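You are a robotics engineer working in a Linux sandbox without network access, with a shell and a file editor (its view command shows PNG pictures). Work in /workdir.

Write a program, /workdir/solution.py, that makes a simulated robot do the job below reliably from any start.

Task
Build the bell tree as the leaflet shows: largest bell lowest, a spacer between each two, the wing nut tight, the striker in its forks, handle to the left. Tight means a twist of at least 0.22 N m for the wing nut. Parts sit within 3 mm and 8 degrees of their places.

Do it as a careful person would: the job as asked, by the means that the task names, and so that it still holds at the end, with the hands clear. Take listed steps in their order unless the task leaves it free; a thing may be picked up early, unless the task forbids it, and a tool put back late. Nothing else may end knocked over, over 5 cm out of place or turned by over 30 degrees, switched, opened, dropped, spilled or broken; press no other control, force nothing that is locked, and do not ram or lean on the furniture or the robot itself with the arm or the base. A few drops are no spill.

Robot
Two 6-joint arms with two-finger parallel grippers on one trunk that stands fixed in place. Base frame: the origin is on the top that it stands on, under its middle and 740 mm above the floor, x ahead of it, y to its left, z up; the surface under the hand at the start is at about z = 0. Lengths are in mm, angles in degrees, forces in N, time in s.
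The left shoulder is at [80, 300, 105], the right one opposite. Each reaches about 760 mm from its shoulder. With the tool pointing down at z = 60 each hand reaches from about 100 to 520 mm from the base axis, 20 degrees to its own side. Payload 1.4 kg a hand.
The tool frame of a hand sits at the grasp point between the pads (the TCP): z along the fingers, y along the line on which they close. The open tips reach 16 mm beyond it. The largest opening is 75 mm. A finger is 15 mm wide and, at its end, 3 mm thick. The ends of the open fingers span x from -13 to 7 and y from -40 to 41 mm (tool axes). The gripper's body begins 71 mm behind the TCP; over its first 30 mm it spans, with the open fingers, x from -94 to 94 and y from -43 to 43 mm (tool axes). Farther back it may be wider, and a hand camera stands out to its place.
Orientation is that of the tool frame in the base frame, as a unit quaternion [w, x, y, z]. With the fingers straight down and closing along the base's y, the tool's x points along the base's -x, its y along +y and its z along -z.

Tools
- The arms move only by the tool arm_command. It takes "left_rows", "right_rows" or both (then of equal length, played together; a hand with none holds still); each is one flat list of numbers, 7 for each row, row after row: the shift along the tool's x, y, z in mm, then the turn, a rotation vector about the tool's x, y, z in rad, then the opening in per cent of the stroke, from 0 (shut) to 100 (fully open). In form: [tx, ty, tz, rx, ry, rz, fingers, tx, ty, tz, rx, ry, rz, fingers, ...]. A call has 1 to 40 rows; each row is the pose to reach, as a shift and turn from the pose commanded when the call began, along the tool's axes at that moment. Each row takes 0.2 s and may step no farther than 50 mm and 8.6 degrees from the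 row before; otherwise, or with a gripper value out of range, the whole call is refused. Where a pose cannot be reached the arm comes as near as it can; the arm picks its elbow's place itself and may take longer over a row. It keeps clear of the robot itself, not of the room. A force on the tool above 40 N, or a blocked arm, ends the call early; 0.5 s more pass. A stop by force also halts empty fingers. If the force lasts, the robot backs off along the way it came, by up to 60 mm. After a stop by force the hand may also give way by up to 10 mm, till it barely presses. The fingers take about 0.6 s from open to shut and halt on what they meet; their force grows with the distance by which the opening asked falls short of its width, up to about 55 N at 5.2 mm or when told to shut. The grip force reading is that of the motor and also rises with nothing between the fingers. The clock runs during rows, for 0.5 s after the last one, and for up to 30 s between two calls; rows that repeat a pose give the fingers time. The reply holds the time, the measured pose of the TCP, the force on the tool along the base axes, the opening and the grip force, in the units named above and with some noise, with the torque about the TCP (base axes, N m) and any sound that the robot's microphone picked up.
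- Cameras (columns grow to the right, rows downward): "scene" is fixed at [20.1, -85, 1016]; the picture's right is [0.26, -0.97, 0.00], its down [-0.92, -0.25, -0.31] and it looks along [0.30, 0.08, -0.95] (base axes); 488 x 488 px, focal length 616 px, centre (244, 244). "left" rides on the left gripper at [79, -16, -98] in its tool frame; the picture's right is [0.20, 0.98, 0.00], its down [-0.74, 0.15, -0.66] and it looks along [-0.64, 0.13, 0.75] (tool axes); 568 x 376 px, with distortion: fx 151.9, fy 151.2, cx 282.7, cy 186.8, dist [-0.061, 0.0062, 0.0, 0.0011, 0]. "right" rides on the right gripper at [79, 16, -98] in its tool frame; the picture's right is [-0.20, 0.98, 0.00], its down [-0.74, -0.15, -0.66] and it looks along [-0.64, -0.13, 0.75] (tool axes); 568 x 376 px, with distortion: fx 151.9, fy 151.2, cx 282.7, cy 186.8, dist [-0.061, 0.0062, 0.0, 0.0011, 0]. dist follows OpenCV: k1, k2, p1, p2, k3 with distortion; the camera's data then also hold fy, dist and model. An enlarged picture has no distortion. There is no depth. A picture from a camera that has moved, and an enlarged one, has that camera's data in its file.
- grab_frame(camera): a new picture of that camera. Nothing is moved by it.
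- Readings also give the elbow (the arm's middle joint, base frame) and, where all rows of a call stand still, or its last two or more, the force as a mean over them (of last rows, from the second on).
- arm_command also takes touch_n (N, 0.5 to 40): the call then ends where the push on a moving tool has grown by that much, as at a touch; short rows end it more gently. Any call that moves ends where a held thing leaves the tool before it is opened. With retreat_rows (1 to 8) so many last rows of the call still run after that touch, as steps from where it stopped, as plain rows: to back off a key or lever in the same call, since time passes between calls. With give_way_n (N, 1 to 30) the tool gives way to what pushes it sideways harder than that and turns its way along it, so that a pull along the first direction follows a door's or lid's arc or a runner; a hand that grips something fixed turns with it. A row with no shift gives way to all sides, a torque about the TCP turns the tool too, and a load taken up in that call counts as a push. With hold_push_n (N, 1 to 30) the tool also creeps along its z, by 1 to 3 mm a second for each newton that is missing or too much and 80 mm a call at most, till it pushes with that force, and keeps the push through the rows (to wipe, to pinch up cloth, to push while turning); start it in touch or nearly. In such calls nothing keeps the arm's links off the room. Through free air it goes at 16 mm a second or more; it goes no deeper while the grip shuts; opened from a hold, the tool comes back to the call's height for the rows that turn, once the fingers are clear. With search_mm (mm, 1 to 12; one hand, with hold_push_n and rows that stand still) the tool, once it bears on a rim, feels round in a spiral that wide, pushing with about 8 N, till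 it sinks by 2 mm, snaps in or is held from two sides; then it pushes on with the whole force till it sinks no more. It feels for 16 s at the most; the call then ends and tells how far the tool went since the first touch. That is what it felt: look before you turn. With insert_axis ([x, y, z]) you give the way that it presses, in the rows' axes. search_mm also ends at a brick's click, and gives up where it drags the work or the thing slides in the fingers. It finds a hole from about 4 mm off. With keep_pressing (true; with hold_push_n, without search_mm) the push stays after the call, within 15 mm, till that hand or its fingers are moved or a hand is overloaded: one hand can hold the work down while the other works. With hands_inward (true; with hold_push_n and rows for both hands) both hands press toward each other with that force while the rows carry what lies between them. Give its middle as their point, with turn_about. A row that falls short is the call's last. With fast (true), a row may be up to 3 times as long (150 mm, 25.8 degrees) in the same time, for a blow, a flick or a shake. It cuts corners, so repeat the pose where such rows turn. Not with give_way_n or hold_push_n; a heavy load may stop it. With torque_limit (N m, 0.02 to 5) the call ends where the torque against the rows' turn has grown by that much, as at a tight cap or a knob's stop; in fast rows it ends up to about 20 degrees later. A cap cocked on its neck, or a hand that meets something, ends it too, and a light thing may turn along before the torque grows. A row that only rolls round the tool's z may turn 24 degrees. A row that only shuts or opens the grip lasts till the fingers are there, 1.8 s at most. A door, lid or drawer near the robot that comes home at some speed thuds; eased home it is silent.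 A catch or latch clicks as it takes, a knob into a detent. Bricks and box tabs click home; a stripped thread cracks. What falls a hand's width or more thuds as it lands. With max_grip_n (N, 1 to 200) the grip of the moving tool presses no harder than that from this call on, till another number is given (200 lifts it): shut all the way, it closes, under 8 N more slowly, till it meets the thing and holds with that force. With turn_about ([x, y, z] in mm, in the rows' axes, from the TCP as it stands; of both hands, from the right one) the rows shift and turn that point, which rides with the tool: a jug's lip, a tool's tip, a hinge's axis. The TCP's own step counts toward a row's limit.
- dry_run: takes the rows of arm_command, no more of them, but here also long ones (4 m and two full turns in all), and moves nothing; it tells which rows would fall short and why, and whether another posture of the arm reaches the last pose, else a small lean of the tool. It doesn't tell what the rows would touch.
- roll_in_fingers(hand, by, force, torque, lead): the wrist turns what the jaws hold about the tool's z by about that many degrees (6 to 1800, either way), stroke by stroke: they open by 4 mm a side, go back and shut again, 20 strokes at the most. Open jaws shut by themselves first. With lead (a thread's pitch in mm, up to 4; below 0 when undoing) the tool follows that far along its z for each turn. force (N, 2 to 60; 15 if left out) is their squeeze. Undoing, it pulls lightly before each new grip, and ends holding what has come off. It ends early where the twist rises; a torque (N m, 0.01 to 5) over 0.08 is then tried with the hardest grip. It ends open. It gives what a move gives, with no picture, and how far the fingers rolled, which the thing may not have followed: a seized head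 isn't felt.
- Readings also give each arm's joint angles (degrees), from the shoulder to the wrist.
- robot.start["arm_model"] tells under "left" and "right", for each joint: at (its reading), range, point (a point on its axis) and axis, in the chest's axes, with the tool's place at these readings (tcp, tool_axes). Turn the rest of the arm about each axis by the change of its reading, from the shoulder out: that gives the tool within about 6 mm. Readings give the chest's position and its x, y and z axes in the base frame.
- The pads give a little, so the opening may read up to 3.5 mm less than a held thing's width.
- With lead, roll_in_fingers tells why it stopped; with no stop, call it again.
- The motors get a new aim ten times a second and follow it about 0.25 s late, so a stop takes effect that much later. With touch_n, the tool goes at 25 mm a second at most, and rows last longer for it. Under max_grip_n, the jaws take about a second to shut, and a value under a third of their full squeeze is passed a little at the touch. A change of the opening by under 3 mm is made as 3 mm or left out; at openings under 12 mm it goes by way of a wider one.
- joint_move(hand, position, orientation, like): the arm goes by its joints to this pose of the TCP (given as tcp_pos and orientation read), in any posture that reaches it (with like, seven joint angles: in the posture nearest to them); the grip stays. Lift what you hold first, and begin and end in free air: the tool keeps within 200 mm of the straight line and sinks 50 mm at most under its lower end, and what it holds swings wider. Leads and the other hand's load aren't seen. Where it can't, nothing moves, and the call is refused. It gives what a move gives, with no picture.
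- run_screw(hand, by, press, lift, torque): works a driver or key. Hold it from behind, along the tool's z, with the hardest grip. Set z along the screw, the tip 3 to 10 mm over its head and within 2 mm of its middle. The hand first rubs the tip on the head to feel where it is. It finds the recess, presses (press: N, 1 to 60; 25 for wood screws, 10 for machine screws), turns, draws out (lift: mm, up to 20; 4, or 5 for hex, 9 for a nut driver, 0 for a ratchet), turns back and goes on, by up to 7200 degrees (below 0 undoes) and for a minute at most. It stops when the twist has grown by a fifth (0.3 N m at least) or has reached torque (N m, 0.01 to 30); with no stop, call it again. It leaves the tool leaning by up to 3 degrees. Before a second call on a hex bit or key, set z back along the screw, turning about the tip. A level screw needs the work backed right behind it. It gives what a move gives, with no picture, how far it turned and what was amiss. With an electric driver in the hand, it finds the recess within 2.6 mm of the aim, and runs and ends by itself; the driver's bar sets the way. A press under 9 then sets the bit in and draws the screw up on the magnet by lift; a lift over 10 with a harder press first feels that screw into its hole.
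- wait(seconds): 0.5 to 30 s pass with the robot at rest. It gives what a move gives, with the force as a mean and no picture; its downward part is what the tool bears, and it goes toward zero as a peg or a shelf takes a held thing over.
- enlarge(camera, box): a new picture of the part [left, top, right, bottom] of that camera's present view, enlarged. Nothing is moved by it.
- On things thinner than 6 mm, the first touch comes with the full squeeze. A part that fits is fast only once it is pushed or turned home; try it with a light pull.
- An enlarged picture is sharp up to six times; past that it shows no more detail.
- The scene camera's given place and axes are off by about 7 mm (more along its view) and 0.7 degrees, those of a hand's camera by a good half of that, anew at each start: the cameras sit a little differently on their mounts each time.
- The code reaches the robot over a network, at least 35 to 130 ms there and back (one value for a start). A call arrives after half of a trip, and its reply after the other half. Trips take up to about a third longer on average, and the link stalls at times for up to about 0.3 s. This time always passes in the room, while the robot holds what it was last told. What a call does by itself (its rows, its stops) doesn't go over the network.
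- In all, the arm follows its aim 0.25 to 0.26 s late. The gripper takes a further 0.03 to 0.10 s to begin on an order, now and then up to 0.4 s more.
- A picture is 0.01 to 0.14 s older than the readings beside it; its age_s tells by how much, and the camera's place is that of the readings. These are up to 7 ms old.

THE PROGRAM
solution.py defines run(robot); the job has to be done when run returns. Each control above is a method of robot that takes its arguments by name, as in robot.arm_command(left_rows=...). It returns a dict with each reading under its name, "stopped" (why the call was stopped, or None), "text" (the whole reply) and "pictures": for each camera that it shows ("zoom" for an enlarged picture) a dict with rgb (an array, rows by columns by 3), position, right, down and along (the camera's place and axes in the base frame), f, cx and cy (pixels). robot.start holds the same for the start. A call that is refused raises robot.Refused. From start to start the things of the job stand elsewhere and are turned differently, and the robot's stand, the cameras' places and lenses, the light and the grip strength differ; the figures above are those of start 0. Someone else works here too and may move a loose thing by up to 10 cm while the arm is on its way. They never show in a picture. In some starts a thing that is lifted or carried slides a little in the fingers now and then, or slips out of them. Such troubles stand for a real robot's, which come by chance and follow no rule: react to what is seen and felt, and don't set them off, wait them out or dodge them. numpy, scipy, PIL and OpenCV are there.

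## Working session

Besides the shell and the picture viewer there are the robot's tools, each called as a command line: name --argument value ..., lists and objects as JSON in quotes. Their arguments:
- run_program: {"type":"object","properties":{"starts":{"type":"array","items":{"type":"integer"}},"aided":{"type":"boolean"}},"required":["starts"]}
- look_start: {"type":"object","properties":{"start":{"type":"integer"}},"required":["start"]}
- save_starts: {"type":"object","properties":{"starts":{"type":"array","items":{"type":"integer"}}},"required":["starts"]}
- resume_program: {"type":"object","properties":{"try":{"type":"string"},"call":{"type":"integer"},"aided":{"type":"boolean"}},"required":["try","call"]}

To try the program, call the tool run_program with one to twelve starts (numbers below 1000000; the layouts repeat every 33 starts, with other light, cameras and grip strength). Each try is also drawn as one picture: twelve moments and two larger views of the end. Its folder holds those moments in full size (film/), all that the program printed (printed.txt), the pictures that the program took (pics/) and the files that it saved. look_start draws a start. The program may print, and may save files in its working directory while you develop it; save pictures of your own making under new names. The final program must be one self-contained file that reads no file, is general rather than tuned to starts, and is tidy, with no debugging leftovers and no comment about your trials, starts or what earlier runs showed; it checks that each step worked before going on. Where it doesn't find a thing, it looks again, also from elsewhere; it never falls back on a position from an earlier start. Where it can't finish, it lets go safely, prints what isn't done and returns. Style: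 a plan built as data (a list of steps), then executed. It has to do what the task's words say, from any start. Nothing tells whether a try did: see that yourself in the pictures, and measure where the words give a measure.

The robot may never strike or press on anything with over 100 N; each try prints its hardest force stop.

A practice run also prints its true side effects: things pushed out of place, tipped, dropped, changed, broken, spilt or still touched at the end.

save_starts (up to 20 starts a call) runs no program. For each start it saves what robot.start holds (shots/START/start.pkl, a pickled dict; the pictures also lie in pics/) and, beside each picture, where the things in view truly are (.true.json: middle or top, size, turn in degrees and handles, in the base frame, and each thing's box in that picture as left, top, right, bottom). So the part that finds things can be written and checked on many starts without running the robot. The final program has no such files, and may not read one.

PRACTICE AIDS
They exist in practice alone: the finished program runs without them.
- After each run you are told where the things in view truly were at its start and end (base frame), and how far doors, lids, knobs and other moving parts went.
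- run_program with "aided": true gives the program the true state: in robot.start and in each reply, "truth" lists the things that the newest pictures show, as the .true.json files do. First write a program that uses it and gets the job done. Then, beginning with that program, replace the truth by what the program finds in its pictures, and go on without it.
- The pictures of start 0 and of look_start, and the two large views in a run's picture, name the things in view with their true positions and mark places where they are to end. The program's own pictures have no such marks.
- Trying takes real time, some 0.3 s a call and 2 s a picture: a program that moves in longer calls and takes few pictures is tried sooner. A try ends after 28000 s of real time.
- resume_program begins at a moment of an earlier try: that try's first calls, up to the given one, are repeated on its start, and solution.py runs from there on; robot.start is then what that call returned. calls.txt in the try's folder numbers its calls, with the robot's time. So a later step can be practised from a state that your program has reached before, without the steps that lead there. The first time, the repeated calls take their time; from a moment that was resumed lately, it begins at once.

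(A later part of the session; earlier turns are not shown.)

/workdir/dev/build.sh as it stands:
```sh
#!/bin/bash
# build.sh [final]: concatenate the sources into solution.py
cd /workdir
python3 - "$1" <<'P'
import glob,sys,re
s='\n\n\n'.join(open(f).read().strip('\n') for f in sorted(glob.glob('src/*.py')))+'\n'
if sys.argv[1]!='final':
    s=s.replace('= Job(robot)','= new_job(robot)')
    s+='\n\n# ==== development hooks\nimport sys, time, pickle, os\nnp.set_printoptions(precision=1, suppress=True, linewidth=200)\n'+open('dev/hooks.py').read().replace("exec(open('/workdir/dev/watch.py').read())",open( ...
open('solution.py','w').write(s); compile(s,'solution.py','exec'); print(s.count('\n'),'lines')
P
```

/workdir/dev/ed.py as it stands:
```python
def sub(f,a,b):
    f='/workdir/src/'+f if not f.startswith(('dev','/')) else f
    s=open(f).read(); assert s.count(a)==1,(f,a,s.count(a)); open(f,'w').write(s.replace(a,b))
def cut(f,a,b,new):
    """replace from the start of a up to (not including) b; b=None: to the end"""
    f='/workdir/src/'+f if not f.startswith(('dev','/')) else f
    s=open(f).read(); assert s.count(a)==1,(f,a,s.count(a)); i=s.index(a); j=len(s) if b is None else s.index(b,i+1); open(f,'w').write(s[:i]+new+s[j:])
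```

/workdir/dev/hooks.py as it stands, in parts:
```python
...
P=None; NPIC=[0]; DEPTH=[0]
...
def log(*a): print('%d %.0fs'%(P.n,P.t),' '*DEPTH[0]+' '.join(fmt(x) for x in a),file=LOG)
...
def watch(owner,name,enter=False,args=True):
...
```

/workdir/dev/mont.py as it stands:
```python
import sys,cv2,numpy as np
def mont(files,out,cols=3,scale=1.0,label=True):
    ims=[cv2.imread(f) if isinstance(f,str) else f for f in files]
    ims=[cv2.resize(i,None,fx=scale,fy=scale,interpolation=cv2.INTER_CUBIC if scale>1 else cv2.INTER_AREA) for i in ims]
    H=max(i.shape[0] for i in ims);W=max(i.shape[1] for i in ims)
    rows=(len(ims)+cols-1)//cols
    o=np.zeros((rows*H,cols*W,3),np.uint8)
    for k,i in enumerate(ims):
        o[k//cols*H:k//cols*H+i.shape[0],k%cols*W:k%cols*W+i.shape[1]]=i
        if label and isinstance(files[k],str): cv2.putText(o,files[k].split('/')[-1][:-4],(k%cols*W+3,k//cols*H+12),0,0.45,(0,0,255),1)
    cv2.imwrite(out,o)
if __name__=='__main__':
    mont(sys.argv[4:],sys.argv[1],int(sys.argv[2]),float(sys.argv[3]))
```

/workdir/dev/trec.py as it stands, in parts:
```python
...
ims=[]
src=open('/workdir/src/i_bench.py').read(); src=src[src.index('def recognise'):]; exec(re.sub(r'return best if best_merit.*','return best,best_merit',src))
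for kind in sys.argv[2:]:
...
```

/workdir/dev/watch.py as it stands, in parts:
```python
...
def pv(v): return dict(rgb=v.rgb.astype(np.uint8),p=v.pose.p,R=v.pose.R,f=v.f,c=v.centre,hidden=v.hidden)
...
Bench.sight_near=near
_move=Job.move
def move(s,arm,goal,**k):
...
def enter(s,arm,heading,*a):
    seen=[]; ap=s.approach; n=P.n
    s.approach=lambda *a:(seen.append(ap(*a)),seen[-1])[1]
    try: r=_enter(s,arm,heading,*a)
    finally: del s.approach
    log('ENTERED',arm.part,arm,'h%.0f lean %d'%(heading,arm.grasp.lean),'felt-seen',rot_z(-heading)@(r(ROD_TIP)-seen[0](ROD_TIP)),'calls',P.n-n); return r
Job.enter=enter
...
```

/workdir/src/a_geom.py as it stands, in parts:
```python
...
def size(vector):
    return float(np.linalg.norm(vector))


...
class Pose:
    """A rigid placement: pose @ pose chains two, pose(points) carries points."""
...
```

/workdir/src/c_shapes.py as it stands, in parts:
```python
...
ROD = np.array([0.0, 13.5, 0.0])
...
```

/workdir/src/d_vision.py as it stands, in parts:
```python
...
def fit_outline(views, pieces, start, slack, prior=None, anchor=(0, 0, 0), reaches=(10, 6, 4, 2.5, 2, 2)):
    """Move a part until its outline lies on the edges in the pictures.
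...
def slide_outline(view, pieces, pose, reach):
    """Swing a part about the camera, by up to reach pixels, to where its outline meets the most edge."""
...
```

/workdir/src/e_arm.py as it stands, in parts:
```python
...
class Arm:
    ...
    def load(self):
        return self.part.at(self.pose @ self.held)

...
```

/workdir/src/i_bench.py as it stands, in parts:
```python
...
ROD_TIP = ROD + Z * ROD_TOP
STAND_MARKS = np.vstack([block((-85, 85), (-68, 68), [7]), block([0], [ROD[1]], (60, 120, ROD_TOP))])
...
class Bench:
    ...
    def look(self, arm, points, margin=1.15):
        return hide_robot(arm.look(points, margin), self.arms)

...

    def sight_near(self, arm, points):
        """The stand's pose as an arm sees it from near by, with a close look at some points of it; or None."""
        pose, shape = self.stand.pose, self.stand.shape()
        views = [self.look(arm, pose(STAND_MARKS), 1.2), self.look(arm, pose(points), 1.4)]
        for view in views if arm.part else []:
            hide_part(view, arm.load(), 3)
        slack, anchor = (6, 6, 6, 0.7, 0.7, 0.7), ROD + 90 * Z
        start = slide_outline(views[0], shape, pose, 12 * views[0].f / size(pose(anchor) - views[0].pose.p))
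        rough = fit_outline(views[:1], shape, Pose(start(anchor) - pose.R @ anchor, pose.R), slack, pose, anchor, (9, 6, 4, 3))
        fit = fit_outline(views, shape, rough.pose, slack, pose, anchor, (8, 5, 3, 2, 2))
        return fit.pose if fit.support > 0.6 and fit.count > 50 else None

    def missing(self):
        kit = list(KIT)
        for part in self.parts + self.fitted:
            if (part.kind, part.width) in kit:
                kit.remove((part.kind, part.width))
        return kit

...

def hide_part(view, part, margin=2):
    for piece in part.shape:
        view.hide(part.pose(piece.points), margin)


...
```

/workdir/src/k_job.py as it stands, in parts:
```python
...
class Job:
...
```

```bash
cd /workdir && sed -n '/STEP put the 96/,$p' runs/023_start6/log.txt | cut -c1-170 | head -150
```

```text
64 86s STEP put the 96 mm bell on the rod
64 86s way -> [None None]  
64 86s way -> [None None]  
64 86s way -> [None None]  
64 86s way -> [15.00 [23.16 20]]  
64 86s way -> [17.00 [13.16 15]]  
64 86s way -> [None None]  
64 86s way -> [None None]  
64 86s way -> [None None]  
64 86s way -> [None None]  
64 86s way -> [22.20 [3.16 2]]  
64 86s way -> [None None]  
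64 86s way -> [None None]  
64 86s way -> [None None]  
64 86s way -> [22.20 [-101.41 2]]  
64 86s way -> [17.00 [-91.41 15]]  
64 86s > take 96 mm bell<[ 443.4 -181.2    0.6] y0 t1> right lean 55 turned 75 at [ 0.   0.  30.5]
67 94s   inspect -> 96 mm bell<[ 441.4 -179.1   -0.3] y-0 t1> 0.95/113 0.91/144 
67 94s  confirm right 96 mm bell<[ 441.4 -179.1   -0.3] y-0 t1> -> True  
68 96s  move z54 off [0.3 1.6 0.6] 0.7 deg op 38.00
70 98s  move z36 off [ 0.9  0.4 -0.4] 0.4 deg op 38.00
71 98s  refit bell moved [-0.2 -0.3  0.4] turn [-0.   0.2  0. ] 0.79/159
75 102s  move z32 off [-0.2 -0.2 -0.8] 0.2 deg op 38.00
77 105s  move z77 off [ -4.2   1.1 -13.1] 2.7 deg op 19.20
78 105s   refit bell moved [ 1.3  0.2 -0.4] turn [-0.1  0.4 -0.4] 0.73/148
78 105s  sight_held -> True 0.93/102 0.79/159 0.84/87 0.73/148 
78 105s way -> [22.20 [3.16 2]]  
78 105s > enter right 3.16 11 6
82 112s   refit bell moved [0.1 0.1 0. ] turn [-0.1  0.1 -0.2] 0.79/159
82 112s  sight_held -> True 1.00/103 0.79/159 
84 112s  sight_near -> <[284.7   1.3   0.9] y-18 t0> 0.96/149 0.96/149 
84 112s   rod tip off [-2.7  3.9  1. ] [0.3 0.1 0. ]
91 120s  move z191 off [1.1 1.3 1.6] 0.7 deg op 19.20
92 122s  move z176 off [-0.9 -1.   0.1] 0.3 deg op 19.20
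92 122s enter -> <[283.8   0.2   0.9] y-18 t0>  
92 122s ENTERED 96 mm bell<[ 441.2 -179.4    0.1] y-0 t1> right h3 lean 55 felt-seen [-1. -1. -0.] calls 14
93 125s move z61 off [-1.4 -2.9  1.9] 0.6 deg op 19.20
95 128s move z90 off [2.1 3.3 5.1] 1.5 deg op 35.20
95 128s > check_stack right
97 128s  sight_near -> None 0.63/193 0.41/269 
97 128s STEP put a spacer on the 96 mm bell
97 128s way -> [None None]  
97 128s way -> [None None]  
97 128s way -> [12.17 [-51.41 26]]  
97 128s way -> [15.00 [-81.41 20]]  
97 128s way -> [17.00 [-91.41 15]]  
97 128s way -> [20.60 [-91.41 6]]  
97 128s way -> [None None]  
97 128s way -> [None None]  
97 128s way -> [20.60 [13.16 6]]  
97 128s way -> [None None]  
97 128s way -> [None None]  
97 128s way -> [17.00 [13.16 15]]  
97 128s way -> [15.00 [33.16 20]]  
97 128s way -> [11.42 [53.16 26]]  
97 128s way -> [None None]  
97 128s way -> [None None]  
97 128s way -> [None None]  
97 128s way -> [None None]  
97 128s > take spacer<[317.8 237.    0.2] y-0 t0> left lean 40 turned 0 at [0.  0.  4.5]
100 144s   inspect -> spacer<[315.1 238.    0.4] y-0 t1> 1.00/51 1.00/75 
100 144s  confirm left spacer<[315.1 238.    0.4] y-0 t1> -> True  
101 145s  move z28 off [-1.   1.  -0.6] 0.4 deg op 38.00
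103 148s  move z10 off [ 0.4  0.2 -1.2] 0.1 deg op 38.00
104 148s  refit spacer moved [ 0.5  0.2 -0.1] turn [ 0.2  0.5 -0. ] 0.99/73
105 149s  move z5 off [0.1 0.3 0.3] 0.3 deg op 38.00
107 152s  move z50 off [ 1.1  0.5 -0.8] 0.4 deg op 16.50
108 152s   refit spacer moved [ 0.8  0.5 -1. ] turn [ 0.1 -0.2 -0.2] 1.00/46
108 152s  sight_held -> True 1.00/51 0.99/73 1.00/32 1.00/46 
108 152s way -> [20.60 [-91.41 6]]  
108 152s > enter left -91.41 11 6
110 156s   refit spacer moved [-0.2  0.1  0.3] turn [ 0.2 -0.  -0.3] 1.00/46
110 156s  sight_held -> True 1.00/32 1.00/46 
112 156s  sight_near -> <[288.6  -2.1  -1.7] y-17 t1> 0.79/345 0.79/345 
112 156s   rod tip off [ 1.6  3.1 -1.8] [-0.6  0.3  0.2]
119 164s  move z185 off [-1.  -0.4  1. ] 0.3 deg op 16.50
120 166s  move z170 off [ 0.8 -1.   1.1] 0.2 deg op 16.50
120 166s enter -> <[287.5  -2.9  -1.7] y-17 t1>  
120 166s ENTERED spacer<[315.6 238.2   0.4] y-0 t1> left h-91 lean 40 felt-seen [ 0.9 -1.   0. ] calls 12
121 169s move z70 off [-1.2 -0.7  5.7] 0.1 deg op 16.50
123 172s move z110 off [ 1.2  0.6 -0.5] 0.1 deg op 34.50
123 172s > check_stack left
125 172s  sight_near -> None 0.71/156 0.54/294 
125 172s STEP put the 88 mm bell on the rod
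125 172s way -> [None None]  
125 172s way -> [16.18 [-51.41 10]]  
125 172s way -> [20.60 [-61.41 6]]  
125 172s way -> [22.20 [-81.41 2]]  
125 172s way -> [22.20 [-91.41 2]]  
125 172s way -> [22.20 [-91.41 2]]  
125 172s way -> [22.20 [-101.41 2]]  
125 172s way -> [None None]  
125 172s way -> [None None]  
125 172s way -> [None None]  
125 172s way -> [22.20 [-101.41 2]]  
125 172s > take 88 mm bell<[487.9 315.   -0.6] y-0 t1> left lean 35 turned 0 at [ 0.   0.  28.5]
128 180s   inspect -> 88 mm bell<[485.2 317.    1. ] y0 t1> 0.94/112 0.91/136 
128 180s  confirm left 88 mm bell<[485.2 317.    1. ] y0 t1> -> True  
129 182s  move z52 off [1.8 0.4 1.3] 0.1 deg op 37.50
130 183s  move z34 off [-0.3 -0.2 -0.2] 0.4 deg op 37.50
131 183s  refit bell moved [-0.7  1.9 -0.3] turn [-0.2  0.1 -0. ] 0.85/180
134 186s  move z29 off [ 0.   0.7 -0.1] 0.2 deg op 37.50
136 189s  move z75 off [ -4.4  -1.1 -10.7] 1.8 deg op 18.00
137 189s   refit bell moved [ 0.1  0.6 -0.4] turn [ 0.2 -0.5 -0.2] 0.82/179
137 189s  sight_held -> True 0.94/115 0.85/180 0.98/111 0.82/179 
137 189s way -> [22.20 [-81.41 2]]  
137 189s > enter left -81.41 11 6
139 193s   refit bell moved [ 0.   0.1 -0.1] turn [ 0.2 -0.   0.1] 0.79/169
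139 193s  sight_held -> True 0.98/111 0.79/169 
141 193s  sight_near -> <[286.9  -3.   -0.7] y-18 t0> 0.71/374 0.71/374 
141 193s   rod tip off [-0.1  0.1 -0.7] [ 0.1  0.2 -0.2]
142 196s  move z187 off [ 0.1 -0.1  0.4] 0.4 deg op 18.00
143 198s  move z172 off [-0.2  0.   1.1] 0.2 deg op 18.00
143 198s enter -> <[286.9  -2.8  -0.7] y-18 t0>  
143 198s ENTERED 88 mm bell<[484.4 318.7   0.8] y0 t1> left h-81 lean 35 felt-seen [-0.1  0.   0. ] calls 6
144 200s move z78 off [-1.3  0.   4.2] 0.5 deg op 18.00
146 203s move z121 off [5.1 3.  8. ] 2.2 deg op 35.00
146 203s > check_stack left
148 203s  sight_near -> None 0.68/162 0.48/291 
148 203s STEP put a spacer on the 88 mm bell
148 203s way -> [None None]  
148 203s way -> [None None]  
148 203s way -> [21.87 [-51.41 2]]  
148 203s way -> [22.20 [-81.41 2]]  
148 203s way -> [22.20 [-91.41 2]]  
148 203s way -> [22.20 [-101.41 2]]  
148 203s way -> [None None]  
148 203s way -> [None None]  
148 203s way -> [22.20 [13.16 2]]  
148 203s way -> [22.20 [13.16 2]]  
148 203s way -> [22.20 [33.16 2]]  
148 203s way -> [21.02 [53.16 2]]  
148 203s way -> [None None]  
148 203s way -> [None None]  
148 203s way -> [22.20 [3.16 2]]  
148 203s way -> [None None]  
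148 203s way -> [None None]  
148 203s way -> [None None]  
148 203s > take spacer<[255.1 157.5   0.1] y-0 t0> left lean 30 turned 0 at [0.  0.  4.5]
151 215s   inspect -> spacer<[252.5 157.8  -0.1] y-0 t1> 1.00/51 1.00/72 
151 215s  confirm left spacer<[252.5 157.8  -0.1] y-0 t1> -> True  
152 216s  move z26 off [-1.1  0.5 -0.1] 0.3 deg op 38.00
157 222s  move z9 off [-0.4  0.4  0.1] 0.3 deg op 38.00
158 222s  refit spacer moved [ 1.1 -0.  -0.2] turn [ 0.1  0.4 -0. ] 1.00/75
160 224s  move z4 off [ 0.2 -0.1 -1. ] 0.1 deg op 38.00
162 227s  move z48 off [ 0.2 -0.7 -0.7] 0.2 deg op 17.80
163 227s   refit spacer moved [ 0.4  0.5 -0.9] turn [-0.2  1.1  0.1] 0.93/42
163 227s  sight_held -> True 1.00/50 1.00/75 0.97/28 0.93/42 
163 227s way -> [20.60 [-81.41 6]]  
163 227s > enter left -81.41 11 6
```

```bash
cd /workdir && sed -i "/watch(Planner,'way'/d" dev/watch.py; grep -E "STEP put|ENTERED|TROUBLE|sight_near|check_stack ->|STOP|TEXT" runs/023_start6/log.txt | cut -c1-150 | head -60; ls runs/023_start6/*near*
```

```text
64 86s STEP put the 96 mm bell on the rod
84 112s  sight_near -> <[284.7   1.3   0.9] y-18 t0> 0.96/149 0.96/149 
92 122s ENTERED 96 mm bell<[ 441.2 -179.4    0.1] y-0 t1> right h3 lean 55 felt-seen [-1. -1. -0.] calls 14
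97 128s  sight_near -> None 0.63/193 0.41/269 
97 128s STEP put a spacer on the 96 mm bell
112 156s  sight_near -> <[288.6  -2.1  -1.7] y-17 t1> 0.79/345 0.79/345 
120 166s ENTERED spacer<[315.6 238.2   0.4] y-0 t1> left h-91 lean 40 felt-seen [ 0.9 -1.   0. ] calls 12
125 172s  sight_near -> None 0.71/156 0.54/294 
125 172s STEP put the 88 mm bell on the rod
141 193s  sight_near -> <[286.9  -3.   -0.7] y-18 t0> 0.71/374 0.71/374 
143 198s ENTERED 88 mm bell<[484.4 318.7   0.8] y0 t1> left h-81 lean 35 felt-seen [-0.1  0.   0. ] calls 6
148 203s  sight_near -> None 0.68/162 0.48/291 
148 203s STEP put a spacer on the 88 mm bell
167 231s  sight_near -> <[290.4  -5.   -3.7] y-17 t0> 0.64/358 0.64/358 
219 292s TROUBLE in enter the spacer does not go on the rod 
227 298s  sight_near -> <[290.2  -4.6  -3.8] y-17 t0> 0.63/346 0.63/346 
254 330s ENTERED spacer<[253.5 157.7  -0.2] y-0 t1> left h-81 lean 30 felt-seen [-5.6  0.2  0. ] calls 31
259 336s  sight_near -> None 0.68/157 0.56/302 
259 336s STEP put the 80 mm bell on the rod
274 358s  sight_near -> None 0.59/327 0.59/327 
281 368s TROUBLE in enter the stand was not where it had been 
289 376s  sight_near -> None 0.60/339 0.60/339 
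296 385s TROUBLE in enter the stand was not where it had been 
306 397s  sight_near -> None 0.59/333 0.59/333 
308 401s TROUBLE in enter the stand was not where it had been 
318 411s  sight_near -> <[287.6   0.1   0.5] y-17 t0> 0.61/351 0.61/351 
325 420s ENTERED 80 mm bell<[ 321.4 -292.2    3.1] y-0 t1> right h44 lean 30 felt-seen [-0.4 -0.2  0. ] calls 13
330 426s  sight_near -> None 0.60/180 0.48/323 
330 426s STEP put a spacer on the 80 mm bell
345 450s  sight_near -> <[289.2  -4.2  -2. ] y-18 t1> 0.62/225 0.60/336 
364 472s ENTERED spacer<[184.2 199.4   0.5] y-0 t1> left h-82 lean 30 felt-seen [-2.  -0.9 -0. ] calls 23
369 478s  sight_near -> None 0.63/158 0.51/258 
369 478s STEP put the 72 mm bell on the rod
382 496s  sight_near -> <[287.3  -4.2  -2.2] y-18 t1> 0.72/447 0.72/447 
402 523s ENTERED 72 mm bell<[406.1 150.   -0.8] y0 t1> left h-62 lean 30 felt-seen [-0.1  2.5 -0. ] calls 24
407 528s  sight_near -> None 0.70/203 0.58/387 
407 528s STEP put a spacer on the 72 mm bell
422 549s  sight_near -> None 0.59/312 0.59/312 
442 572s  TROUBLE in find_again the stand is not found 
442 572s TROUBLE in enter the stand is not found 
451 583s  sight_near -> <[288.6  -4.2  -1.4] y-18 t1> 0.63/332 0.63/332 
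455 590s ENTERED spacer<[190.  138.4  -0.3] y-0 t0> left h-82 lean 30 felt-seen [-1.1 -0.5 -0. ] calls 9
460 594s  sight_near -> None 0.62/184 0.52/279 
460 594s STEP put the 64 mm bell on the rod
481 621s  sight_near -> None 0.53/331 0.53/331 
488 631s TROUBLE in enter the stand was not where it had been 
498 641s  sight_near -> None 0.53/323 0.53/323 
510 658s TROUBLE in enter the stand was not where it had been 
518 667s  sight_near -> None 0.55/329 0.55/329 
530 683s TROUBLE in enter the stand was not where it had been 
539 692s  sight_near -> None 0.59/252 0.56/339 
541 697s TROUBLE in enter the stand was not where it had been 
550 707s  sight_near -> None 0.52/333 0.52/333 
552 712s TROUBLE in enter the stand was not where it had been 
561 722s  sight_near -> None 0.53/322 0.53/322 
568 731s TROUBLE in enter the stand was not where it had been 
runs/023_start6/d0084_050_sight_near.jpg
runs/023_start6/d0084_051_sight_near.jpg
runs/023_start6/d0097_052_sight_near.jpg
runs/023_start6/d0097_053_sight_near.jpg
runs/023_start6/d0112_062_sight_near.jpg
runs/023_start6/d0112_063_sight_near.jpg
runs/023_start6/d0125_064_sight_near.jpg
runs/023_start6/d0125_065_sight_near.jpg
runs/023_start6/d0141_074_sight_near.jpg
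runs/023_start6/d0141_075_sight_near.jpg
runs/023_start6/d0148_076_sight_near.jpg
runs/023_start6/d0148_077_sight_near.jpg
runs/023_start6/d0167_086_sight_near.jpg
runs/023_start6/d0167_087_sight_near.jpg
runs/023_start6/d0227_090_sight_near.jpg
runs/023_start6/d0227_091_sight_near.jpg
runs/023_start6/d0259_092_sight_near.jpg
runs/023_start6/d0259_093_sight_near.jpg
runs/023_start6/d0274_102_sight_near.jpg
runs/023_start6/d0274_103_sight_near.jpg
runs/023_start6/d0289_110_sight_near.jpg
runs/023_start6/d0289_111_sight_near.jpg
runs/023_start6/d0306_118_sight_near.jpg
runs/023_start6/d0306_119_sight_near.jpg
runs/023_start6/d0318_123_sight_near.jpg
runs/023_start6/d0318_124_sight_near.jpg
runs/023_start6/d0330_125_sight_near.jpg
runs/023_start6/d0330_126_sight_near.jpg
runs/023_start6/d0345_135_sight_near.jpg
runs/023_start6/d0345_136_sight_near.jpg
runs/023_start6/d0369_137_sight_near.jpg
runs/023_start6/d0369_138_sight_near.jpg
runs/023_start6/d0382_147_sight_near.jpg
runs/023_start6/d0382_148_sight_near.jpg
runs/023_start6/d0407_149_sight_near.jpg
runs/023_start6/d0407_150_sight_near.jpg
runs/023_start6/d0422_159_sight_near.jpg
runs/023_start6/d0422_160_sight_near.jpg
runs/023_start6/d0451_175_sight_near.jpg
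runs/023_start6/d0451_176_sight_near.jpg
runs/023_start6/d0460_177_sight_near.jpg
runs/023_start6/d0460_178_sight_near.jpg
runs/023_start6/d0481_187_sight_near.jpg
runs/023_start6/d0481_188_sight_near.jpg
runs/023_start6/d0498_195_sight_near.jpg
runs/023_start6/d0498_196_sight_near.jpg
runs/023_start6/d0518_206_sight_near.jpg
runs/023_start6/d0518_207_sight_near.jpg
runs/023_start6/d0539_217_sight_near.jpg
runs/023_start6/d0539_218_sight_near.jpg
runs/023_start6/d0550_222_sight_near.jpg
runs/023_start6/d0550_223_sight_near.jpg
runs/023_start6/d0561_227_sight_near.jpg
runs/023_start6/d0561_228_sight_near.jpg
```

```bash
cd /workdir/runs/023_start6 && python3 ../../dev/mont.py /tmp/m.png 3 1 d0084_050* d0084_051* d0097_052* d0097_053* d0167_086* d0167_087* d0274_102* d0481_187* d0481_188*
```

```text
(no output)
```

View /tmp/m.png

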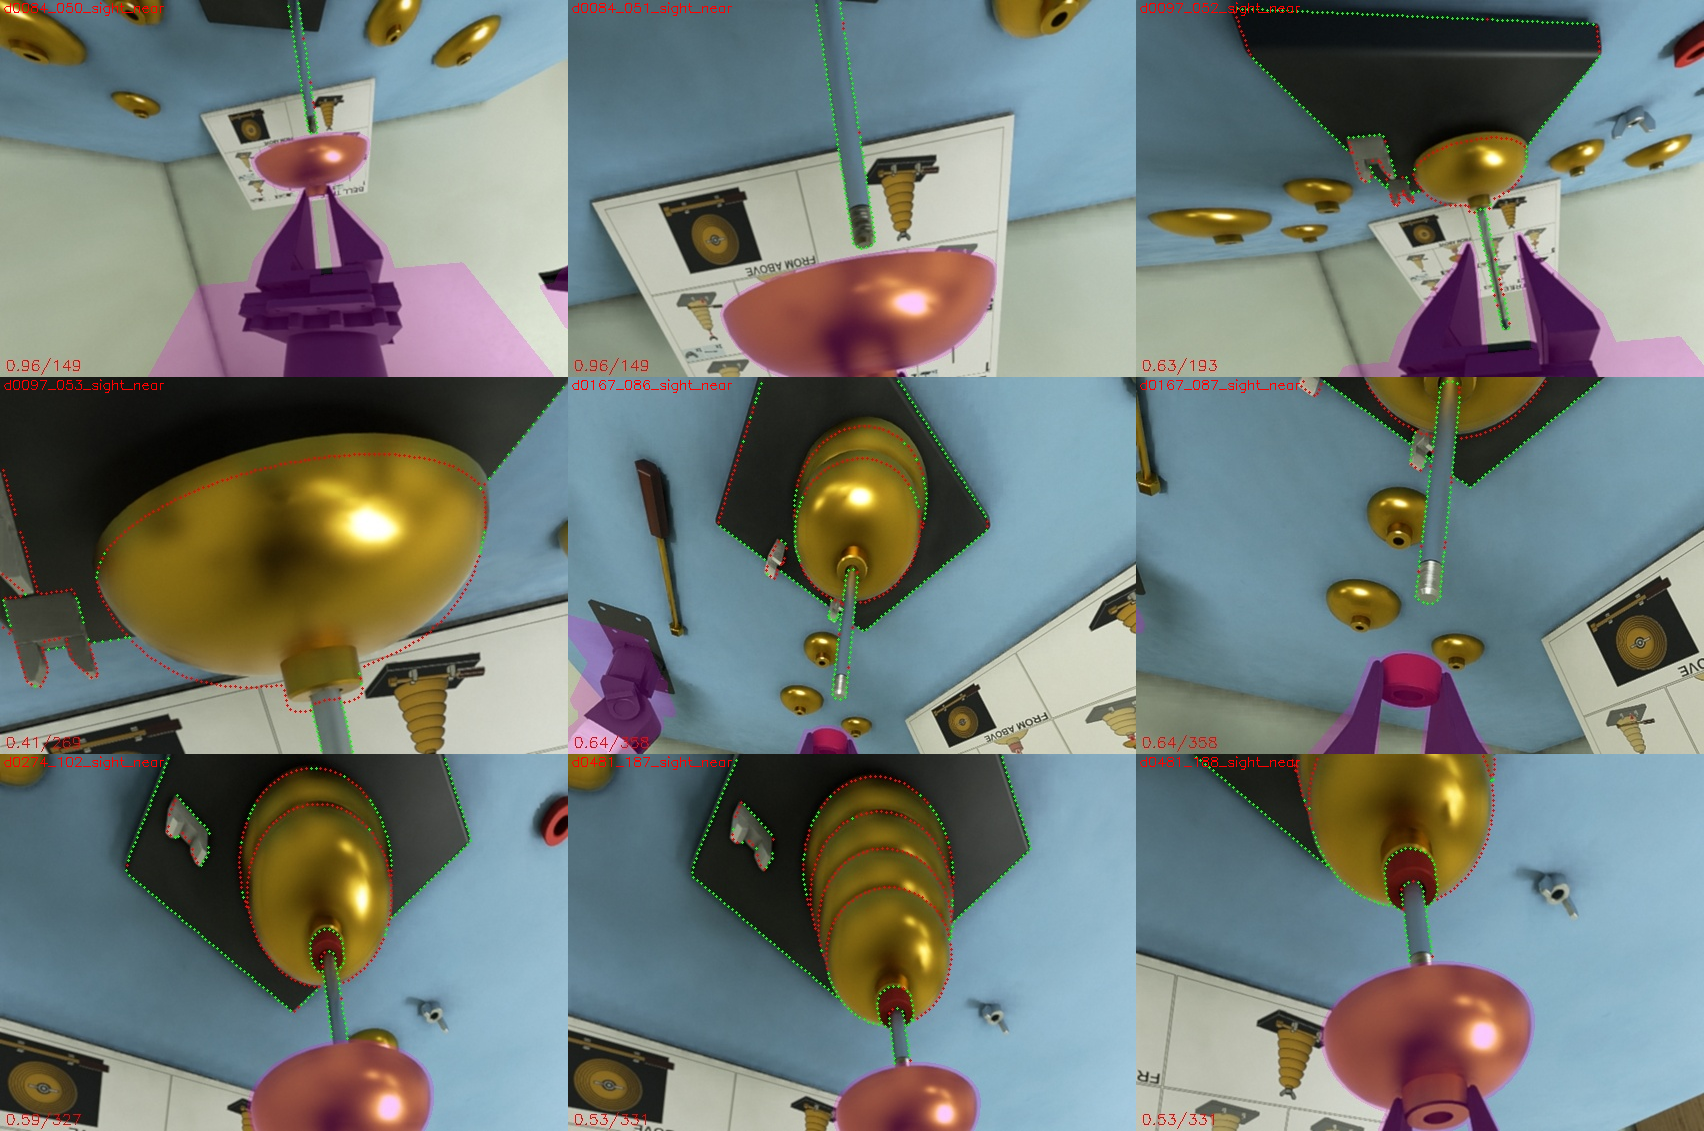

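```bash
cd /workdir && python3 - <<'E'
import sys; sys.path.insert(0,'dev')
from ed import *
cut('i_bench.py',"    def sight_near(self","    def missing(",'''    def sight_near(self, arm, points):
        """The stand's pose as an arm sees it from near by, with a close look at some points of it; or None."""
        pose = self.stand.pose
        views = [self.look(arm, pose(STAND_MARKS), 1.2), self.look(arm, pose(points), 1.4)]
        for view in views if arm.part else []:
            hide_part(view, arm.load(), 3)
        fit = fit_near(views, self.stand)
        return fit.pose if fit.support > 0.45 and fit.count > 50 else None

''')
sub('i_bench.py',"def hide_part(view",'''def fit_near(views, stand):
    pose, shape = stand.pose, stand.shape()
    slack, anchor = (6, 6, 6, 0.7, 0.7, 0.7), ROD + 90 * Z
    start = slide_outline(views[0], shape, pose, 12 * views[0].f / size(pose(anchor) - views[0].pose.p))
    rough = fit_outline(views[:1], shape, Pose(start(anchor) - pose.R @ anchor, pose.R), slack, pose, anchor, (9, 6, 4, 3))
    return fit_outline(views, shape, rough.pose, slack, pose, anchor, (8, 5, 3, 2, 2))


def hide_part(view''')
sub('dev/watch.py',"_move=Job.move","""_fit_near=fit_near
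NEAR=[None]
def fit_near(views,stand):
    f=_fit_near(views,stand); NEAR[0]=dict(views=[pv(v) for v in views],stand=(stand.pose.p,stand.pose.R),stack=[(p.kind,p.width) for p in stand.stack],out=(f.pose.p,f.pose.R),name='near%04d.pkl'%P.n)
    pickle.dump(NEAR[0],open(NEAR[0]['name'],'wb')); return f
_move=Job.move""")
sub('dev/watch.py',"    log('ENTERED'","    NEAR[0].update(felt=r(ROD_TIP),heading=heading,part=str(arm.part),lean=arm.grasp.lean,hand=arm.hand); pickle.dump(NEAR[0],open(NEAR[0]['name'],'wb'))\n    log('ENTERED'")
E
dev/build.sh; tail -15 dev/tplan.out
```

```text
2174 lines
18 96:r50 spa:r40d6 88:l45 spa:l40 80:r50 spa:r30 72:l45 spa:r35 64:r45 spa:r30 56:r30 nut:l45a60 turn:r45/112 str:r20x-76r0 23s
19 96:r50 spa:r45 88:l35 spa:l15d6 80:r50 spa:l30 72:l35 spa:l30 64:r50 spa:l30 56:l35 nut:l35a60 turn:l45/104 str[l5>150,-30]:l5x-58r0 21s
20 96:r50 spa:l40d6 88:l35 spa:l30 80:r40 spa[l-15>330,420]:l30 72:l30 spa:FAIL 64:r40 spa? 56:l30 nut:l35a80 turn:l45/112 str[l5>180,0]:l5x62r0 23s
21 96:r50 spa:r40d6 88:r35 spa:r30 80:r50 spa:r30 72:r35 spa:r30 64:r50 spa[l45>179,0]:r30 56:r50 nut[l-40>269,-59]:r45a100 turn:r50/120 str[r5>360,-420]:r20x-76r0 31s
22 96:r50 spa:l40d6 88:l35 spa:l30 80:r30 spa:l30 72:l35 spa:r40 64:r30 spa? 56:r30 nut:l45a100 turn:l50/120 str:r20x-76r0 27s
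23 96:r50 spa:l40d6 88:l35 spa:l30 80:r35 spa:l30 72:l35 spa:l30 64:r35 spa[l-15>390,300]:l30 56:r35 nut:l45a100 turn:l50/120 str:r35x62r0 24s
24 96:r50 spa:l40d6 88:l35 spa:l30 80:r30 spa:l30 72:l35 spa:l30 64:r30 spa:l30 56:r30 nut:l45a100 turn:l50/120 str:l35x-76r0 26s
25 96:r50 spa:l40d6 88:l35 spa:l30 80:r35 spa:l30 72:l35 spa[l0>150,30]:l30 64:r35 spa? 56:r35 nut[l-32>179,0]:l40a80 turn:r50/120 str:r20x-76r0 26s
26 96:r50 spa:r40d6 88:r35 spa:r30 80:r50 spa:r30 72:r30 spa:r30 64[drag80]:r50 spa:r25 56:r50 nut:r45a100 turn:r50/120 str:r20x-76r10 22s
27 96:r50 spa:r40d6 88:r35 spa:r30 80:r50 spa:r25 72:r30 spa:r30 64:r50 spa:r30 56:r45 nut[r34>329,-119]:r45a100 turn:r45/112 str[r5>330,-90]:r20x-76r0 24s
28 96:r50 spa:l40d6 88:l35 spa:l30 80:r35 spa:l30 72:l30 spa[l0>300,-60]:l30 64:r50 spa? 56:r30 nut:r40a80 turn:r45/100 str:r20x-76r0 28s
29 96:r50 spa:l40d6 88:l45 spa:r30 80:r50 spa:l40 72:l45 spa:r40 64:r50 spa:l40 56:r35 nut:r40a80 turn:r50/120 str[r5>390,-360]:r20x-76r0 23s
30 96:l50 spa:l40d6 88:l35 spa:l30 80:r35 spa:r40 72:l35 spa:l30 64:r35 spa:l15 56:r35 nut[l0>390,300]:l45a80 turn:r50/119 str:r20x-76r0 24s
31 96:r50 spa:r40d6 88:r50 spa:r30 80:r50 spa:r30 72:r30 spa:r30 64[drag80]:r50 spa:r30 56:r45 nut[r-32>329,-120]:r35a80 turn:r50/120 str:r35x-76r0 21s
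32 96:r50 spa:l40d6 88:l40 spa:l35 80:r35 spa:l35 72:l40 spa:l35 64:r30 spa:l35 56:r30 nut:l45a80 turn:l50/112 str:r20x-76r0 28s
```

run_program --starts '[6,9,14,10]'

```text
start 6: the program ran to its end; ended at 901 s after 683 calls; force stops 1, the hardest at 42 N; side effects: none; picture: runs/024_start6/film.png
truly, at the start (base frame, mm): bell tree stand middle [286.0, -2.0, 89.0], turned -17.0 degrees; cup bell middle [442.0, -178.0, 18.0], turned -105.0 degrees; spacer middle [190.0, 137.0, 5.0], turned -89.0 degrees; cup bell middle [485.0, 315.0, 17.0], turned -79.0 degrees; spacer middle [185.0, 199.0, 5.0], turned -88.0 degrees; cup bell middle [322.0, -288.0, 16.0], turned -90.0 degrees; spacer middle [113.0, 193.0, 5.0], turned -78.0 degrees; cup bell middle [406.0, 147.0, 15.0], turned -99.0 degrees; spacer middle [254.0, 157.0, 5.0], turned -90.0 degrees; cup bell middle [450.0, -329.0, 14.0], turned -128.0 degrees; spacer middle [316.0, 237.0, 5.0], turned 20.0 degrees; cup bell middle [317.0, -152.0, 13.0], turned -64.0 degrees; striker middle [133.0, -115.0, 7.0], turned -92.0 degrees; wing nut middle [327.0, 170.0, 11.0], turned -97.0 degrees; leaflet middle [615.0, -48.0, 133.0], turned -91.0 degrees
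truly, at the end (base frame, mm): bell tree stand middle [284.0, 4.0, 89.0], turned -21.0 degrees; cup bell middle [289.0, 17.0, 44.0], turned -177.0 degrees; cup bell middle [288.0, 17.0, 65.0], turned -150.0 degrees; cup bell middle [289.0, 17.0, 87.0], turned -163.0 degrees; cup bell middle [289.0, 16.0, 109.0], turned -172.0 degrees; cup bell middle [289.0, 17.0, 131.0], turned -25.0 degrees; spacer middle [289.0, 16.0, 150.0], turned -59.0 degrees; cup bell middle [289.0, 17.0, 153.0], turned -155.0 degrees; striker middle [133.0, -115.0, 7.0], turned -92.0 degrees; wing nut middle [327.0, 170.0, 11.0], turned -97.0 degrees; leaflet middle [615.0, -48.0, 133.0], turned -91.0 degrees
The bell tree is built.

start 9: the program ran to its end; ended at 223 s after 158 calls; force stops 2, the hardest at 44 N; side effects: bt spacer3 is still touched; picture: runs/024_start9/film.png
truly, at the start (base frame, mm): bell tree stand middle [336.0, 4.0, 89.0], turned -12.0 degrees; cup bell middle [404.0, -166.0, 18.0], turned -105.0 degrees; spacer middle [193.0, 156.0, 5.0], turned -117.0 degrees; cup bell middle [435.0, 331.0, 17.0], turned -88.0 degrees; spacer middle [193.0, 110.0, 5.0], turned -87.0 degrees; cup bell middle [306.0, -299.0, 16.0], turned -82.0 degrees; spacer middle [211.0, 237.0, 5.0], turned -122.0 degrees; cup bell middle [426.0, 188.0, 15.0], turned -161.0 degrees; spacer middle [125.0, 208.0, 5.0], turned -70.0 degrees; cup bell middle [480.0, -303.0, 14.0], turned -35.0 degrees; spacer middle [310.0, 371.0, 5.0], turned -117.0 degrees; cup bell middle [296.0, -198.0, 13.0], turned -89.0 degrees; striker middle [173.0, -99.0, 7.0], turned -75.0 degrees; wing nut middle [308.0, 162.0, 11.0], turned -85.0 degrees; leaflet middle [623.0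, 51.0, 133.0], turned -96.0 degrees
truly, at the end (base frame, mm): bell tree stand middle [336.0, 4.0, 89.0], turned -12.0 degrees; cup bell middle [340.0, 16.0, 44.0], turned -92.0 degrees; spacer middle [193.0, 156.0, 5.0], turned -117.0 degrees; cup bell middle [435.0, 331.0, 17.0], turned -88.0 degrees; spacer middle [193.0, 110.0, 5.0], turned -87.0 degrees; cup bell middle [306.0, -299.0, 16.0], turned -82.0 degrees; spacer middle [339.0, 16.0, 214.0], turned 118.0 degrees; cup bell middle [426.0, 188.0, 15.0], turned -161.0 degrees; spacer middle [125.0, 208.0, 5.0], turned -70.0 degrees; cup bell middle [480.0, -303.0, 14.0], turned -35.0 degrees; spacer middle [310.0, 371.0, 5.0], turned -117.0 degrees; cup bell middle [296.0, -198.0, 13.0], turned -89.0 degrees; striker middle [173.0, -99.0, 7.0], turned -75.0 degrees; wing nut middle [308.0, 162.0, 11.0], turned -85.0 degrees; leaflet middle [623.0, 51.0, 133.0], turned -96.0 degrees
Stopped: there is no place to set the spacer down. Not done: put a spacer on the 96 mm bell; put the 88 mm bell on the rod; put a spacer on the 88 mm bell; put the 80 mm bell on the rod; put a spacer on the 80 mm bell; put the 72 mm bell on the rod; put a spacer on the 72 mm bell; put the 64 mm bell on the rod; put a spacer on the 64 mm bell; put the 56 mm bell on the rod.

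start 14: the program ran to its end; ended at 737 s after 569 calls; force stops 1, the hardest at 46 N; side effects: none; picture: runs/024_start14/film.png
truly, at the start (base frame, mm): bell tree stand middle [392.0, -124.0, 89.0], turned 23.0 degrees; cup bell middle [605.0, -189.0, 18.0], turned -46.0 degrees; spacer middle [223.0, -196.0, 5.0], turned -9.0 degrees; cup bell middle [211.0, 131.0, 17.0], turned -36.0 degrees; spacer middle [216.0, -47.0, 5.0], turned -69.0 degrees; cup bell middle [584.0, -367.0, 16.0], turned -44.0 degrees; spacer middle [197.0, -117.0, 5.0], turned -24.0 degrees; cup bell middle [370.0, 95.0, 15.0], turned -23.0 degrees; spacer middle [79.0, -56.0, 5.0], turned 121.0 degrees; cup bell middle [662.0, -318.0, 14.0], turned -45.0 degrees; spacer middle [122.0, 96.0, 5.0], turned -49.0 degrees; cup bell middle [486.0, -264.0, 13.0], turned -47.0 degrees; striker middle [329.0, -389.0, 7.0], turned -8.0 degrees; wing nut middle [247.0, -19.0, 11.0], turned -52.0 degrees; leaflet middle [664.0, -12.0, 133.0], turned -44.0 degrees
truly, at the end (base frame, mm): bell tree stand middle [392.0, -124.0, 89.0], turned 23.0 degrees; cup bell middle [387.0, -112.0, 44.0], turned -55.0 degrees; cup bell middle [387.0, -112.0, 65.0], turned -122.0 degrees; cup bell middle [387.0, -112.0, 87.0], turned -64.0 degrees; cup bell middle [387.0, -111.0, 109.0], turned -67.0 degrees; cup bell middle [387.0, -112.0, 131.0], turned -66.0 degrees; cup bell middle [387.0, -112.0, 153.0], turned -38.0 degrees; striker middle [329.0, -389.0, 7.0], turned -8.0 degrees; wing nut middle [247.0, -19.0, 11.0], turned -52.0 degrees; leaflet middle [664.0, -12.0, 133.0], turned -44.0 degrees
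The bell tree is built.

start 10: the program ran to its end; ended at 1046 s after 725 calls; force stops 2, the hardest at 47 N; side effects: none; picture: runs/024_start10/film.png
truly, at the start (base frame, mm): bell tree stand middle [313.0, -189.0, 89.0], turned 148.0 degrees; cup bell middle [553.0, -164.0, 18.0], turned -50.0 degrees; spacer middle [220.0, -82.0, 5.0], turned -174.0 degrees; cup bell middle [202.0, 148.0, 17.0], turned 145.0 degrees; cup bell middle [574.0, -334.0, 16.0], turned -42.0 degrees; spacer middle [253.0, 0.0, 5.0], turned -49.0 degrees; cup bell middle [301.0, 55.0, 15.0], turned -49.0 degrees; spacer middle [70.0, -131.0, 5.0], turned -69.0 degrees; cup bell middle [650.0, -253.0, 14.0], turned -143.0 degrees; spacer middle [153.0, -33.0, 5.0], turned -71.0 degrees; cup bell middle [483.0, -278.0, 13.0], turned -61.0 degrees; striker middle [418.0, -380.0, 7.0], turned -33.0 degrees; wing nut middle [211.0, 28.0, 11.0], turned -11.0 degrees; leaflet middle [548.0, 136.0, 133.0], turned -54.0 degrees
truly, at the end (base frame, mm): bell tree stand middle [313.0, -189.0, 89.0], turned 148.0 degrees; cup bell middle [306.0, -200.0, 44.0], turned 97.0 degrees; cup bell middle [306.0, -201.0, 65.0], turned 72.0 degrees; cup bell middle [306.0, -201.0, 87.0], turned -31.0 degrees; spacer middle [307.0, -201.0, 129.0], turned -133.0 degrees; cup bell middle [306.0, -201.0, 109.0], turned -35.0 degrees; cup bell middle [306.0, -201.0, 131.0], turned -150.0 degrees; cup bell middle [306.0, -201.0, 153.0], turned -155.0 degrees; striker middle [418.0, -380.0, 7.0], turned -33.0 degrees; wing nut middle [211.0, 28.0, 11.0], turned -11.0 degrees; leaflet middle [548.0, 136.0, 133.0], turned -54.0 degrees
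The bell tree is built.
```

```bash
cd /workdir && for k in 6 9 14 10; do echo == $k; grep -E "ENTERED|TROUBLE|STOP|TEXT" runs/024_start$k/log.txt | sed -E 's/<[^>]*>//' | cut -c1-170; done; grep -B8 -A6 STOP runs/024_start9/log.txt | cut -c1-170
```

```text
== 6
86 115s ENTERED 96 mm bell right h3 lean 55 felt-seen [-0.3 -0.7 -0. ] calls 13
87 118s STOP stopped in row 13 (right hand): the force on the tool passed its limit at 42 N (the readin
109 142s ENTERED 96 mm bell right h3 lean 55 felt-seen [ 4.2 -1.5 -0. ] calls 17
141 198s ENTERED spacer left h-101 lean 40 felt-seen [ 1.4 -0.9  0. ] calls 14
196 264s ENTERED 88 mm bell left h-81 lean 35 felt-seen [-3.9  1.4 -0. ] calls 31
260 346s TROUBLE in enter the spacer does not go on the rod 
284 374s ENTERED spacer left h-81 lean 30 felt-seen [-5.1 -0.5 -0. ] calls 20
300 399s  STOP stopped in row 5 (right hand): the held thing left the tool; the commanded pose is now the
300 399s TROUBLE in take the right hand was stopped 0.99/118 0.93/186
371 486s ENTERED 80 mm bell right h13 lean 40 felt-seen [ 1.6 -1.7  0. ] calls 49
417 545s ENTERED spacer left h-81 lean 30 felt-seen [-2.9  0.3 -0. ] calls 24
470 609s ENTERED 72 mm bell left h-61 lean 30 felt-seen [0.5 2.2 0. ] calls 31
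501 653s ENTERED spacer right h13 lean 40 felt-seen [-1.1 -0.1  0. ] calls 8
520 680s  STOP stopped in row 6 (right hand): the held thing left the tool; the commanded pose is now the
520 680s TROUBLE in enter the right arm was stopped on its way 
542 711s  STOP stopped in row 5 (right hand): the held thing left the tool; the commanded pose is now the
542 711s TROUBLE in take the right hand was stopped 0.98/119 0.96/207
575 755s ENTERED 64 mm bell right h13 lean 45 felt-seen [-0.6  0.1  0. ] calls 9
642 848s ENTERED spacer left h-81 lean 30 felt-seen [-5.1  1.   0. ] calls 36
677 896s ENTERED 56 mm bell right h13 lean 45 felt-seen [-0.4 -0.2  0. ] calls 14
== 9
85 119s ENTERED 96 mm bell right h-2 lean 55 felt-seen [ 0.7 -1.3  0. ] calls 15
117 169s ENTERED spacer left h-85 lean 40 felt-seen [ 0.1 -0.8 -0. ] calls 9
118 172s STOP stopped in row 12 (left hand): the force on the tool passed its limit at 44 N (the reading
136 192s ENTERED spacer left h-85 lean 40 felt-seen [1.1 0.4 0. ] calls 13
137 195s STOP stopped in row 13 (left hand): the force on the tool passed its limit at 44 N (the reading
142 201s TROUBLE in put_down there is no place to set the spacer down 
146 207s TROUBLE in put_down there is no place to set the spacer down 
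150 212s TROUBLE in put_down there is no place to set the spacer down 
154 218s TROUBLE in put_down there is no place to set the spacer down 
== 14
149 186s ENTERED 96 mm bell right h-21 lean 55 felt-seen [-0.6 -0.8 -0. ] calls 49
177 232s ENTERED spacer right h-11 lean 40 felt-seen [-0.8  0.6  0. ] calls 9
178 235s STOP stopped in row 13 (right hand): the force on the tool passed its limit at 46 N (the readin
195 253s ENTERED spacer right h-11 lean 40 felt-seen [ 0.5 -0.5 -0. ] calls 12
230 298s ENTERED 88 mm bell right h-11 lean 50 felt-seen [ 0.   0.4 -0. ] calls 13
261 347s ENTERED spacer left h-51 lean 40 felt-seen [0.8 0.3 0. ] calls 14
299 394s ENTERED 80 mm bell right h-21 lean 50 felt-seen [ 1.7 -0.6 -0. ] calls 11
379 498s ENTERED spacer left h-51 lean 40 felt-seen [ 1.1 -3.4  0. ] calls 59
421 552s ENTERED 72 mm bell right h-1 lean 40 felt-seen [ 0.2 -0.9 -0. ] calls 13
461 604s ENTERED spacer left h-51 lean 40 felt-seen [ 0.5 -0.7  0. ] calls 15
502 654s ENTERED 64 mm bell right h-21 lean 50 felt-seen [ 1.  -0.7  0. ] calls 15
531 692s ENTERED spacer right h9 lean 30 felt-seen [-0.2 -0.7 -0. ] calls 12
563 731s ENTERED 56 mm bell right h9 lean 35 felt-seen [1.1 0.2 0. ] calls 11
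== 10
183 297s ENTERED 96 mm bell right h-18 lean 55 felt-seen [ 0.2 -0.3  0. ] calls 12
211 337s ENTERED spacer right h-18 lean 40 felt-seen [-0.2  0.7 -0. ] calls 9
235 379s  TEXT right hand out of reach, approached as far as the arm can: row 4 (row 4: the arm would mee
262 416s ENTERED 88 mm bell right h2 lean 35 felt-seen [-0.6  0.7 -0. ] calls 11
263 419s STOP stopped in row 11 (right hand): the force on the tool passed its limit at 47 N (the readin
281 439s ENTERED 88 mm bell right h2 lean 35 felt-seen [-0.9 -0.3 -0. ] calls 13
282 442s STOP stopped in row 10 (right hand): the force on the tool passed its limit at 47 N (the readin
322 503s ENTERED 88 mm bell right h2 lean 35 felt-seen [-0.8  0.9 -0. ] calls 11
344 539s ENTERED spacer right h2 lean 30 felt-seen [-0.1 -0.  -0. ] calls 6
365 569s TROUBLE in take the fingers missed the 80 mm bell 0.00/0 0.00/0
394 611s  STOP stopped in row 1 (right hand): the held thing left the tool; the commanded pose is now the
401 620s ENTERED 80 mm bell right h-8 lean 40 felt-seen [ 3.3 -0.4  0.1] calls 14
465 706s ENTERED spacer right h22 lean 25 felt-seen [-1.5  2.4 -0. ] calls 47
494 748s ENTERED 72 mm bell right h12 lean 30 felt-seen [0.2 0.7 0. ] calls 13
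496 752s TEXT right hand out of reach, approached as far as the arm can: row 1 (row 1: the arm can't tak
570 846s ENTERED spacer right h22 lean 25 felt-seen [-1.  -2.1 -0. ] calls 50
612 899s ENTERED 64 mm bell right h-8 lean 40 felt-seen [-0.1 -1.1 -0. ] calls 15
647 947s ENTERED spacer right h22 lean 25 felt-seen [-0.7  0.1 -0. ] calls 11
678 985s  STOP stopped in row 6 (right hand): the held thing left the tool; the commanded pose is now the
678 985s TROUBLE in enter the right arm was stopped on its way 
719 1040s ENTERED 56 mm bell right h2 lean 35 felt-seen [-0.5  1.2 -0. ] calls 13
111 163s   refit spacer moved [0.1 0.  0.1] turn [ 0.1  0.5 -0.1] 1.00/48
111 163s  sight_held -> True 1.00/30 1.00/48 
113 163s  sight_near -> <[343.5   4.2  -0.6] y-13 t0> 0.77/359 0.77/359 
113 163s   rod tip off [ 1.1  1.3 -0.7] [-0.3 -0.1 -0.2]
116 167s  move z185 off [ 0.6  0.1 -0.3] 0.1 deg op 16.60
117 169s  move z170 off [ 0.1 -0.7 -0.6] 0.7 deg op 16.60
117 169s enter -> <[342.8   4.   -0.6] y-13 t0>  
117 169s ENTERED spacer<[211.2 239.6   1. ] y-0 t1> left h-85 lean 40 felt-seen [ 0.1 -0.8 -0. ] calls 9
118 172s STOP stopped in row 12 (left hand): the force on the tool passed its limit at 44 N (the reading
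118 172s > recover
123 178s > enter left -84.79 11 6
126 181s   refit spacer moved [-1.4  0.2 -0.4] turn [ 0.5 10.3 -0.6] 1.00/41
126 181s  sight_held -> True 1.00/26 1.00/41 
128 181s  sight_near -> <[343.    2.5  -0.4] y-13 t0> 0.76/359 0.76/359 
128 181s   rod tip off [ 0.2  0.1 -0.5] [-0.5 -0.2 -0.2]
135 190s  move z185 off [ 0.5 -0.1 -1.9] 0.5 deg op 16.60
136 192s  move z170 off [ 1.1  0.4 -0.6] 0.2 deg op 16.60
136 192s enter -> <[343.4   1.5  -0.4] y-13 t0>  
136 192s ENTERED spacer<[211.2 239.6   1. ] y-0 t1> left h-85 lean 40 felt-seen [1.1 0.4 0. ] calls 13
137 195s STOP stopped in row 13 (left hand): the force on the tool passed its limit at 44 N (the reading
137 195s > recover
142 201s > put_down left
142 201s TROUBLE in put_down there is no place to set the spacer down 
142 201s > recover
146 207s > put_down left
146 207s TROUBLE in put_down there is no place to set the spacer down 
```

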